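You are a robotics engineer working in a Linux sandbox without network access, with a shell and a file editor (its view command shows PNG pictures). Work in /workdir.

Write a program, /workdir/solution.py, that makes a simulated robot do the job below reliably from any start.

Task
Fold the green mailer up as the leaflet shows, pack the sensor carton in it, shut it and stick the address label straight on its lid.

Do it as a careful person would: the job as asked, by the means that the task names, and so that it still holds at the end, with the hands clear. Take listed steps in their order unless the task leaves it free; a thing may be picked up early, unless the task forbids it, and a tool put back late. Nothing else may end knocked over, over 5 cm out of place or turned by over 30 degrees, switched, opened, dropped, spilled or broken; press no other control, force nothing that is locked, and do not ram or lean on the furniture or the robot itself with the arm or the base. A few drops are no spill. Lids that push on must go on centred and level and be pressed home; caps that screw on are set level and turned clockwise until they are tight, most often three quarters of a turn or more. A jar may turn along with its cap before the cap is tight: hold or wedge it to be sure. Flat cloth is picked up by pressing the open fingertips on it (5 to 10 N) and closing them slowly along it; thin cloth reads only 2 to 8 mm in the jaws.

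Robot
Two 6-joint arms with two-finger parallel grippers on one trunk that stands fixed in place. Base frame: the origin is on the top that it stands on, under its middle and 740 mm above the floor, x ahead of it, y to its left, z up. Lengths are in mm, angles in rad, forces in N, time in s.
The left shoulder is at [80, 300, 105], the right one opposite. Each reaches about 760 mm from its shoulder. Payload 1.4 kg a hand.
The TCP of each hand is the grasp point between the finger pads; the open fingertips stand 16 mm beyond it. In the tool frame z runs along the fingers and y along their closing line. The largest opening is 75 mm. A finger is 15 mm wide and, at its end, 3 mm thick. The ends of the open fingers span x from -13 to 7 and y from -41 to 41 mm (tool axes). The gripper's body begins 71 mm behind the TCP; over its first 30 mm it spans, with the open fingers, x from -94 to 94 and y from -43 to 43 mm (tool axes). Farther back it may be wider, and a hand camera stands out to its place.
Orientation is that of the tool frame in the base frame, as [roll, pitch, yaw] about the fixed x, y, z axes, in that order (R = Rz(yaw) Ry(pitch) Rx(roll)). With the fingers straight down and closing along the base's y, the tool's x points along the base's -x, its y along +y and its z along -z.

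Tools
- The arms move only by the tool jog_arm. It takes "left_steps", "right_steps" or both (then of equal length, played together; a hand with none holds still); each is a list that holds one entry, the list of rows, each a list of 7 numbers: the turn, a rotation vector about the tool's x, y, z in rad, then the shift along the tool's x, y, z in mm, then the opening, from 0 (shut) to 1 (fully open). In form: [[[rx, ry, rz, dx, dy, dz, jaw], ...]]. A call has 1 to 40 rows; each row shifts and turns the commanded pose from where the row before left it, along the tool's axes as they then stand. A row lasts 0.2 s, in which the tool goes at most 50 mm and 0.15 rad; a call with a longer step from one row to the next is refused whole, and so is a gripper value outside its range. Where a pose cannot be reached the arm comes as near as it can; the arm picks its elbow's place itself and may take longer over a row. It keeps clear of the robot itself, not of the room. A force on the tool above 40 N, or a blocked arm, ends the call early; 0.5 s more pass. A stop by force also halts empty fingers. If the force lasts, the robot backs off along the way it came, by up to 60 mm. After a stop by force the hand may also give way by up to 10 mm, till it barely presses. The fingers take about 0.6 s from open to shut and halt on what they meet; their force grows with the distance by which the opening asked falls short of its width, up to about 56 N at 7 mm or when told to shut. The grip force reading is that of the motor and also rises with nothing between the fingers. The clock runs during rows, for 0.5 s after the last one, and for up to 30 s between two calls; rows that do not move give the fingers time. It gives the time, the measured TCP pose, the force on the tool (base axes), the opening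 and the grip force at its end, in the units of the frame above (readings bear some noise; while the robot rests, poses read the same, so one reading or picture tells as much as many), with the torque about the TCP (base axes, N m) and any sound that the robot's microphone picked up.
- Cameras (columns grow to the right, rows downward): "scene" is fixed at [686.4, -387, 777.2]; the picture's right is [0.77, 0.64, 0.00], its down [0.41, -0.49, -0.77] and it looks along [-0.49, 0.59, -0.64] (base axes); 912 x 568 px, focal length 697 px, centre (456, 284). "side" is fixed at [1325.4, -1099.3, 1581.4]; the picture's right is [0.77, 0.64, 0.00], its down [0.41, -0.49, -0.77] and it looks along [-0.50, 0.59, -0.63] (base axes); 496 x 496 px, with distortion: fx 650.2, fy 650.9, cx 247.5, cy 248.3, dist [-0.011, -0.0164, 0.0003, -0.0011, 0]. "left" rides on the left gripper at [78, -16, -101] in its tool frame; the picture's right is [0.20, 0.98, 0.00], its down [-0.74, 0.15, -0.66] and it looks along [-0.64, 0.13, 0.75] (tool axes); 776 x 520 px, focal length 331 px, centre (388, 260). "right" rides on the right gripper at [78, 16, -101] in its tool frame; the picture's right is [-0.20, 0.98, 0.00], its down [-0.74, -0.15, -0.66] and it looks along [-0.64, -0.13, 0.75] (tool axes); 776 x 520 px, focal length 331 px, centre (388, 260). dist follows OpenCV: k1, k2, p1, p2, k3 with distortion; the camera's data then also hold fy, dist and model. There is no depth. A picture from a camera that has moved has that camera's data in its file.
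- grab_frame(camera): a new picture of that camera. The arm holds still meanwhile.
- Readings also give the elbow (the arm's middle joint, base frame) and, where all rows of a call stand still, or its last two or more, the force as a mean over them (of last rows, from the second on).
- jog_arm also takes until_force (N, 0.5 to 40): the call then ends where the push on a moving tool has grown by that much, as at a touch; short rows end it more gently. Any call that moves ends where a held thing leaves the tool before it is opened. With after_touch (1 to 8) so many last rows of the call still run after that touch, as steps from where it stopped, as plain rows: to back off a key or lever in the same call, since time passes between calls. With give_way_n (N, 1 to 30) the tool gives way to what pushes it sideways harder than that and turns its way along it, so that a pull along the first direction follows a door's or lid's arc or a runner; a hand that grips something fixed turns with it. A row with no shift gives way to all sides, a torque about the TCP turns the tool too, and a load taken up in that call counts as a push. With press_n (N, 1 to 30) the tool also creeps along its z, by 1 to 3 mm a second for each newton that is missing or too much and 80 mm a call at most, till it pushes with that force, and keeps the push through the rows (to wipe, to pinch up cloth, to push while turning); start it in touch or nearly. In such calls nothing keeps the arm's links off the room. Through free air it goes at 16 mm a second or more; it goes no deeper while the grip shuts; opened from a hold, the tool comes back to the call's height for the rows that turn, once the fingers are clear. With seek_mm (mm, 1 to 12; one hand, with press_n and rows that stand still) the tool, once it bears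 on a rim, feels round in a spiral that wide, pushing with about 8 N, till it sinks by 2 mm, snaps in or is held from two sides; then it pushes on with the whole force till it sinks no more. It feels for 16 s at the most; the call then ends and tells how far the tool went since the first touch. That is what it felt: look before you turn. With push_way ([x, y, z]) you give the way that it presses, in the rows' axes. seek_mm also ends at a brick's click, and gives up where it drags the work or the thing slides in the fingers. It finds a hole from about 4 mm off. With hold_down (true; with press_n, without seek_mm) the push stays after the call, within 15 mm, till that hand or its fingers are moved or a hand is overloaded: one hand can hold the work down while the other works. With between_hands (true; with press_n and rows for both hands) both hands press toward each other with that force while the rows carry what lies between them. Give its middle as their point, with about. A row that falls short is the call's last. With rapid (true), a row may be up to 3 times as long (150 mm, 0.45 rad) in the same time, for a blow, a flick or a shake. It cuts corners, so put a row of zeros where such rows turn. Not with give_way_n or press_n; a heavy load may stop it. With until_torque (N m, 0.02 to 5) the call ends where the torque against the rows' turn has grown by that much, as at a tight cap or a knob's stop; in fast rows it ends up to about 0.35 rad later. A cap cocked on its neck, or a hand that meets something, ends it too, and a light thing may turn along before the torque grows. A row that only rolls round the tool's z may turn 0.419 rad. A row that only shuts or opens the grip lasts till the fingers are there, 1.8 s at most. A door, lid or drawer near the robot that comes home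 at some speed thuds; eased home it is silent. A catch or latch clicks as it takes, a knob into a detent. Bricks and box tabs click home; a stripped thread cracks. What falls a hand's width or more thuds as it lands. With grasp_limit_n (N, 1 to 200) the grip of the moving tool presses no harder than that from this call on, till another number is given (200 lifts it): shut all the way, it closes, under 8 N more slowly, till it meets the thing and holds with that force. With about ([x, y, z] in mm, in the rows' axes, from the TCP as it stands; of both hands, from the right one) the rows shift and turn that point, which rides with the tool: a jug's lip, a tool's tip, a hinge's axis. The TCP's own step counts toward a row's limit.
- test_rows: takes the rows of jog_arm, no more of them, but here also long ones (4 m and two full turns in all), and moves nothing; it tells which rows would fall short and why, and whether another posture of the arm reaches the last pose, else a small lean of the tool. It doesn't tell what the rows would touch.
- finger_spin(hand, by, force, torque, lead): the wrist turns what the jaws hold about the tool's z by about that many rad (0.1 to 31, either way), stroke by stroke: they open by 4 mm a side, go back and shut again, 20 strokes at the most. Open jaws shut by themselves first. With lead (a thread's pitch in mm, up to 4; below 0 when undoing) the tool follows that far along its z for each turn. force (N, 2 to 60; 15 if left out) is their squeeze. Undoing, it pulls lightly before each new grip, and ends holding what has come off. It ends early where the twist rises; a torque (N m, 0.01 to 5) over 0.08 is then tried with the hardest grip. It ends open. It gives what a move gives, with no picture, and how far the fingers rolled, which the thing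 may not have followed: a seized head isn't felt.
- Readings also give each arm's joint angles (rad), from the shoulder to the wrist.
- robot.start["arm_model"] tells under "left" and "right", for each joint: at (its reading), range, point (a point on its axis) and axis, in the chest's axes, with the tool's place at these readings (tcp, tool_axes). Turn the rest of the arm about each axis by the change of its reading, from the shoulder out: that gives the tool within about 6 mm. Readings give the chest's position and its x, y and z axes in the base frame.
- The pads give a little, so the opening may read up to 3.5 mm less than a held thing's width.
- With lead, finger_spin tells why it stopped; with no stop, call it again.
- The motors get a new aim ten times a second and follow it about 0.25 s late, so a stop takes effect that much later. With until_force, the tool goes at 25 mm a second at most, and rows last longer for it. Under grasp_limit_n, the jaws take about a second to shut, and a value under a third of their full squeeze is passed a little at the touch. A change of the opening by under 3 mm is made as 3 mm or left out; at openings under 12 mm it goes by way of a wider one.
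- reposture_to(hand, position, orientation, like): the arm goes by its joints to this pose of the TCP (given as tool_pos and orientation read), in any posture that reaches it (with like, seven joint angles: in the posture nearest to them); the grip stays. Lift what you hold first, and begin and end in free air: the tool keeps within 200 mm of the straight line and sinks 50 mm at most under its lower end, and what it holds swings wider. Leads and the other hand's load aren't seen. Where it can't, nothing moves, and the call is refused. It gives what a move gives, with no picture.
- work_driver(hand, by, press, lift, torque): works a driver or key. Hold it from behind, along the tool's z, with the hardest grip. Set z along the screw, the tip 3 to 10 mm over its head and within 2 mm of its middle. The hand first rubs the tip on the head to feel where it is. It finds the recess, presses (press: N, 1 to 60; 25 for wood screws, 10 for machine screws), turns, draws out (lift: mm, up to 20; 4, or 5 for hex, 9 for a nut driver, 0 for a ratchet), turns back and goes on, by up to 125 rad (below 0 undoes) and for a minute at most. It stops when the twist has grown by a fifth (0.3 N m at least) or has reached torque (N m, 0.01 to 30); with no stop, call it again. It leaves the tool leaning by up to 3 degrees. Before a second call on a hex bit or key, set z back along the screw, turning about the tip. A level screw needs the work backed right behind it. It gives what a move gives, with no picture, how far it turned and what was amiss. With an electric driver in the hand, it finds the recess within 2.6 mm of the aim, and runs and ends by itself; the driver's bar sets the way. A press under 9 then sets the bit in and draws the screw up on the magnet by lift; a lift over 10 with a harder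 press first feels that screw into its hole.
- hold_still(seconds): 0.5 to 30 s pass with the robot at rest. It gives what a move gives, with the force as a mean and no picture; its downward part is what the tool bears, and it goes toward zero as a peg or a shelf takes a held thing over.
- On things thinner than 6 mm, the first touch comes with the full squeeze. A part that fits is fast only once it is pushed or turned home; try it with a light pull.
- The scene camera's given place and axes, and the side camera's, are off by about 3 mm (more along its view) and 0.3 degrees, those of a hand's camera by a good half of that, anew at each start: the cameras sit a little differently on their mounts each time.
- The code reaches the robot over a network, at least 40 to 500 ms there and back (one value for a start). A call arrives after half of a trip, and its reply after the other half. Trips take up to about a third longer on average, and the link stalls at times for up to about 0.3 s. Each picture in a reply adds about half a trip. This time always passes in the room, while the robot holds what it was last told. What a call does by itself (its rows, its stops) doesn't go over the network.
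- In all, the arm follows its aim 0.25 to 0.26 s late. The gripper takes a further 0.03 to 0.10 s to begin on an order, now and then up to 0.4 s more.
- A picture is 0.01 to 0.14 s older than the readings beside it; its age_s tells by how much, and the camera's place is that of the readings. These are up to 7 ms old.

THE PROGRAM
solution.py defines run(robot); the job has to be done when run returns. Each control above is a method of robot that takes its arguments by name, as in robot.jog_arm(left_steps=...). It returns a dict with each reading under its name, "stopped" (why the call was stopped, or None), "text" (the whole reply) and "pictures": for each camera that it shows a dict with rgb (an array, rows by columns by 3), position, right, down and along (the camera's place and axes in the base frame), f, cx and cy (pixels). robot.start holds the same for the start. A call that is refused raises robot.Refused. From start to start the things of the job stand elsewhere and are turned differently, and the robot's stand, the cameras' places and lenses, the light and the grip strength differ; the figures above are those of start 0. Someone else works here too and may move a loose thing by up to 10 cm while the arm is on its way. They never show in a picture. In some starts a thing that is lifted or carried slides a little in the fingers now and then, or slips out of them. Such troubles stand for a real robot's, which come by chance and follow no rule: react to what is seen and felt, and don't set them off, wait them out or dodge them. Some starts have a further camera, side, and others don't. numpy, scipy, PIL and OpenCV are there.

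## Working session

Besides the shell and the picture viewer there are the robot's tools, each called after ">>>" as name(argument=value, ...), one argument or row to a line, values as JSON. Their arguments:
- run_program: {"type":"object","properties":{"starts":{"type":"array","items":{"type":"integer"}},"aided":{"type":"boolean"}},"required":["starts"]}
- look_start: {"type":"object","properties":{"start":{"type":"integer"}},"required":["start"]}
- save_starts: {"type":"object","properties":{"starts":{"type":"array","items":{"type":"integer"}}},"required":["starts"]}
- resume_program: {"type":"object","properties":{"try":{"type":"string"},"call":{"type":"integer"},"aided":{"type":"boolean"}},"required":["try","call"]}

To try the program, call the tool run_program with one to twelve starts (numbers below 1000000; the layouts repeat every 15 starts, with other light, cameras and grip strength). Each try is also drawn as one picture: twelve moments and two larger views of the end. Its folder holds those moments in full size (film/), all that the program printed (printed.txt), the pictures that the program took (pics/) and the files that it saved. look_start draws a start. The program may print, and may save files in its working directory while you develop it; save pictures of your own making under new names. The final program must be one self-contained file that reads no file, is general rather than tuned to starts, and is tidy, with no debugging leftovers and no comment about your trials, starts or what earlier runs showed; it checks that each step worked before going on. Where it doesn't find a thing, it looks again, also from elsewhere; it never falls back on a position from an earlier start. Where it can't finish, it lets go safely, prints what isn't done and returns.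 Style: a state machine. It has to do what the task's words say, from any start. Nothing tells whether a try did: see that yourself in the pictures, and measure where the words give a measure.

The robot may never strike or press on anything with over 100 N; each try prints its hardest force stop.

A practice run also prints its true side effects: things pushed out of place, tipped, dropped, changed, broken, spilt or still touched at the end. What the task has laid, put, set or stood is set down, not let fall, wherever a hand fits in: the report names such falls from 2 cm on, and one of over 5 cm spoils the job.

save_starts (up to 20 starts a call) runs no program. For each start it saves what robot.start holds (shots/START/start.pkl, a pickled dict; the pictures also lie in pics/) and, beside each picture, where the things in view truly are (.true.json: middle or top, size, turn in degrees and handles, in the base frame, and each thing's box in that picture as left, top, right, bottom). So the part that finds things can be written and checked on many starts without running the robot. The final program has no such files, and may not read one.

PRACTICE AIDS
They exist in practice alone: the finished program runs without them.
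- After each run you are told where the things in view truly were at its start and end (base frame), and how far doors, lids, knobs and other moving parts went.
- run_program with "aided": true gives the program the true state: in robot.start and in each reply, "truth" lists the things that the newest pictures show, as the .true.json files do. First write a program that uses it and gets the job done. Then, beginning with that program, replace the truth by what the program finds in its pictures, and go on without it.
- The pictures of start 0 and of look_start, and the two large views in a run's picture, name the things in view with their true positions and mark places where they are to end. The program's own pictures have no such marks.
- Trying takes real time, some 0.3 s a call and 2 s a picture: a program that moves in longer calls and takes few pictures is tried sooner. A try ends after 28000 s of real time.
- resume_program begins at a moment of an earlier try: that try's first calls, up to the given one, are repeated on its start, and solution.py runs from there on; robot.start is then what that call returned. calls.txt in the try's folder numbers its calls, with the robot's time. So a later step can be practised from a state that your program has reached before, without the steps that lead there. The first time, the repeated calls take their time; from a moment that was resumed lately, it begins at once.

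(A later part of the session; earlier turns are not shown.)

View /workdir/v/end083.png

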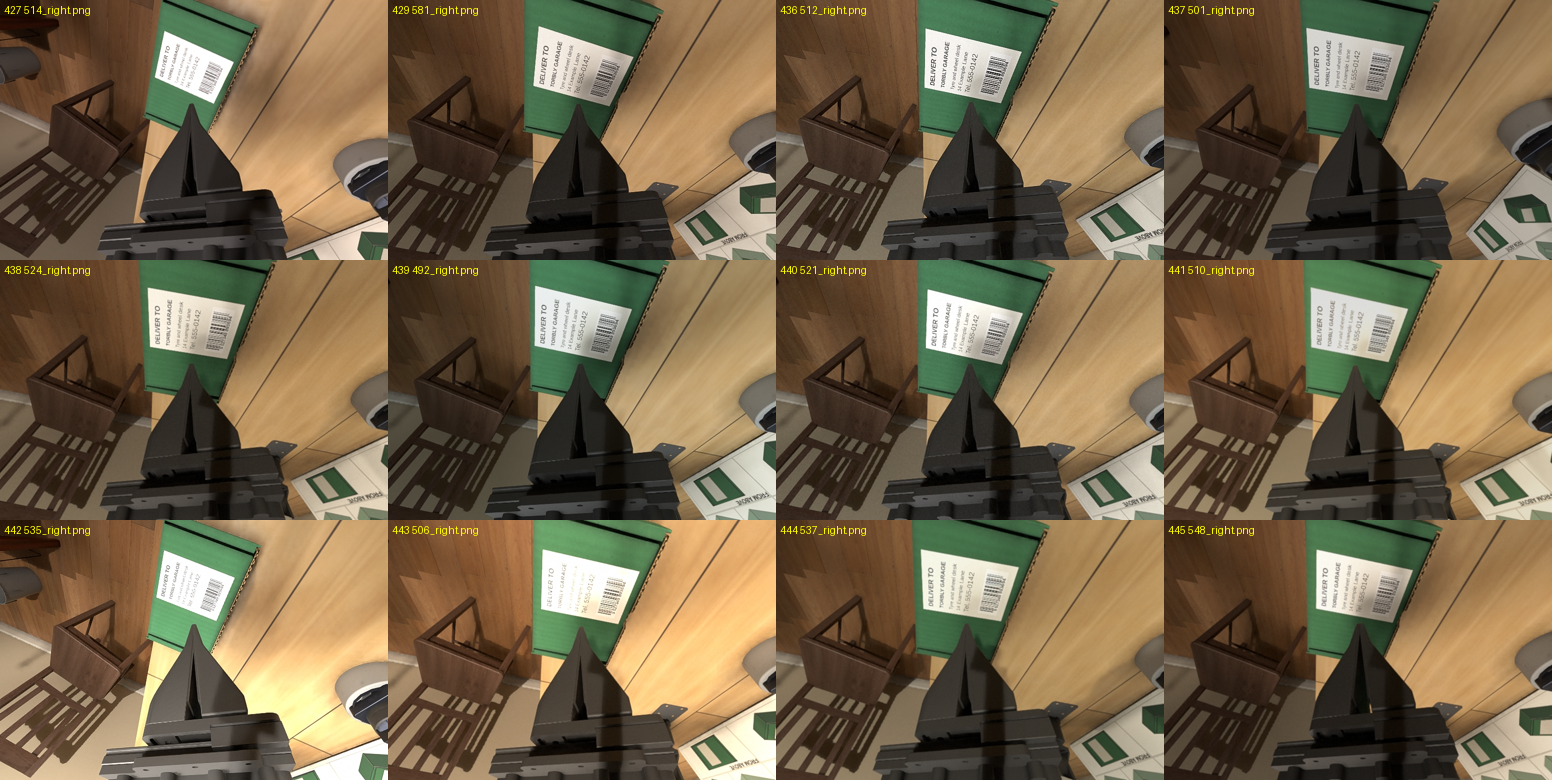

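View /workdir/v/end083b.png

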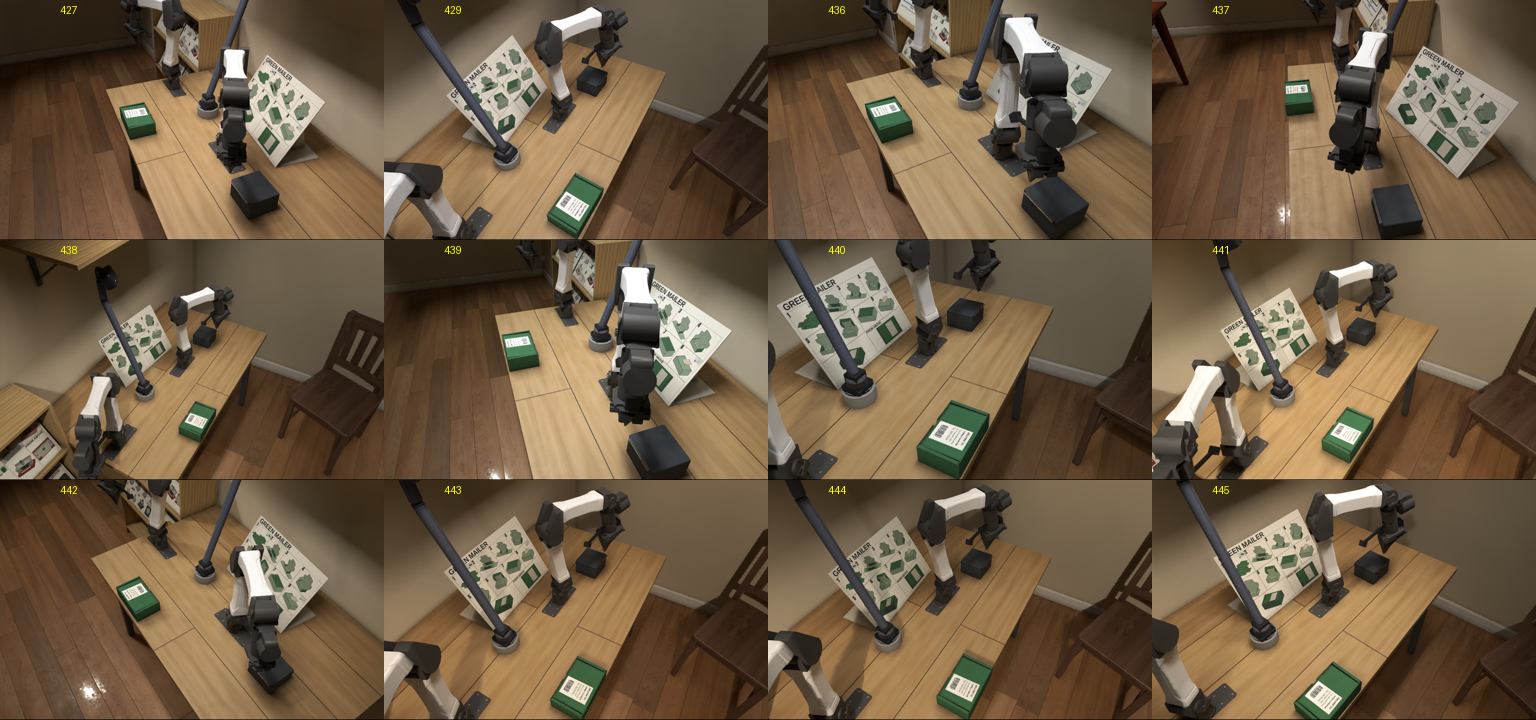

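```bash
cd /workdir; head -3 runs/083_start436/calls.txt | cut -c1-300; for s in 427 429 436 441 445; do echo == $s; grep -n -i "stop\|left the\|slip\|thud" runs/083_start$s/calls.txt | cut -c1-200 | head -12; done; echo; cat runs/083_start429/printed.txt; python3 -c "
import ast;ast.parse(open('solution.py').read());print('ok')"; wc -l solution.py; head -30 solution.py
```

```text
1 0.1 s grab_frame
2 1.9 s test_rows
3 5.1 s jog_arm
== 427
== 429
== 436
== 441
== 445

Trying again to pack the carton: the carton is not in the fingers.
Done.
ok
2713 solution.py
"""Fold the mailer, pack the sensor carton in it, shut it and stick the address label on its lid.

A tracker fits a model of the mailer's panels to the pictures, and learns the arms' errors from them too.
Each move is chosen from a family of grips by the room that it leaves. The state machine `Job`, at the end,
looks at how things stand and does the next step. Lengths are in mm, forces in N, joint angles in rad and
other angles in degrees.
"""
from collections import Counter
from contextlib import suppress
from functools import lru_cache, partial
from itertools import product

import cv2
import numpy as np
from scipy.ndimage import map_coordinates
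from scipy.spatial import ConvexHull, cKDTree
from scipy.spatial.transform import Rotation

LEFT, RIGHT = "left", "right"
HANDS = (LEFT, RIGHT)
X, Y, Z = np.eye(3)


# ---------------------------------------------------------------- geometry

def vec(*v):
    return np.array(v, float)


def unit(v):
```

View /workdir/runs/083_start429/film.png

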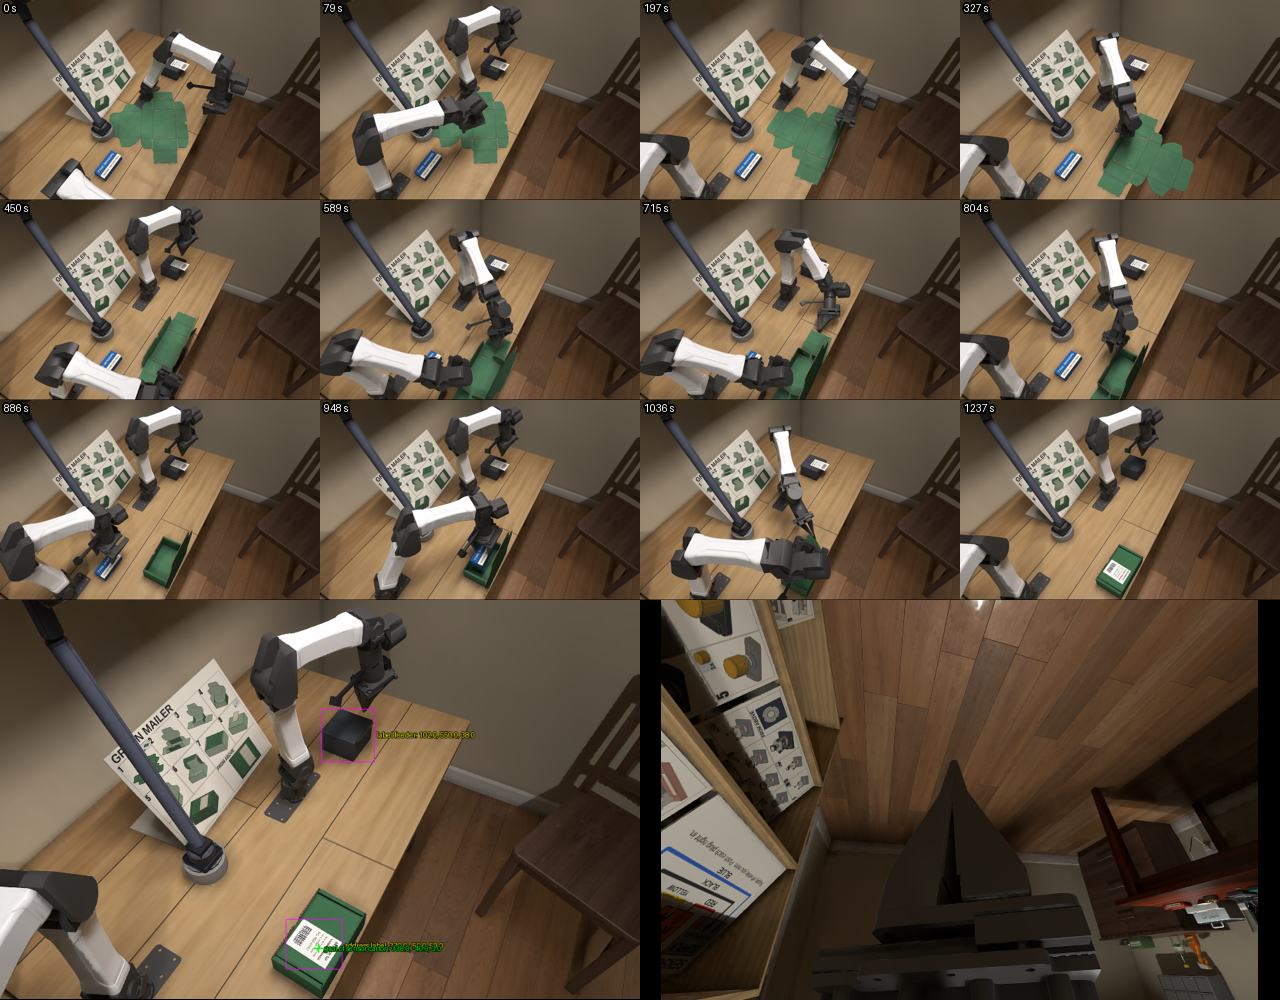

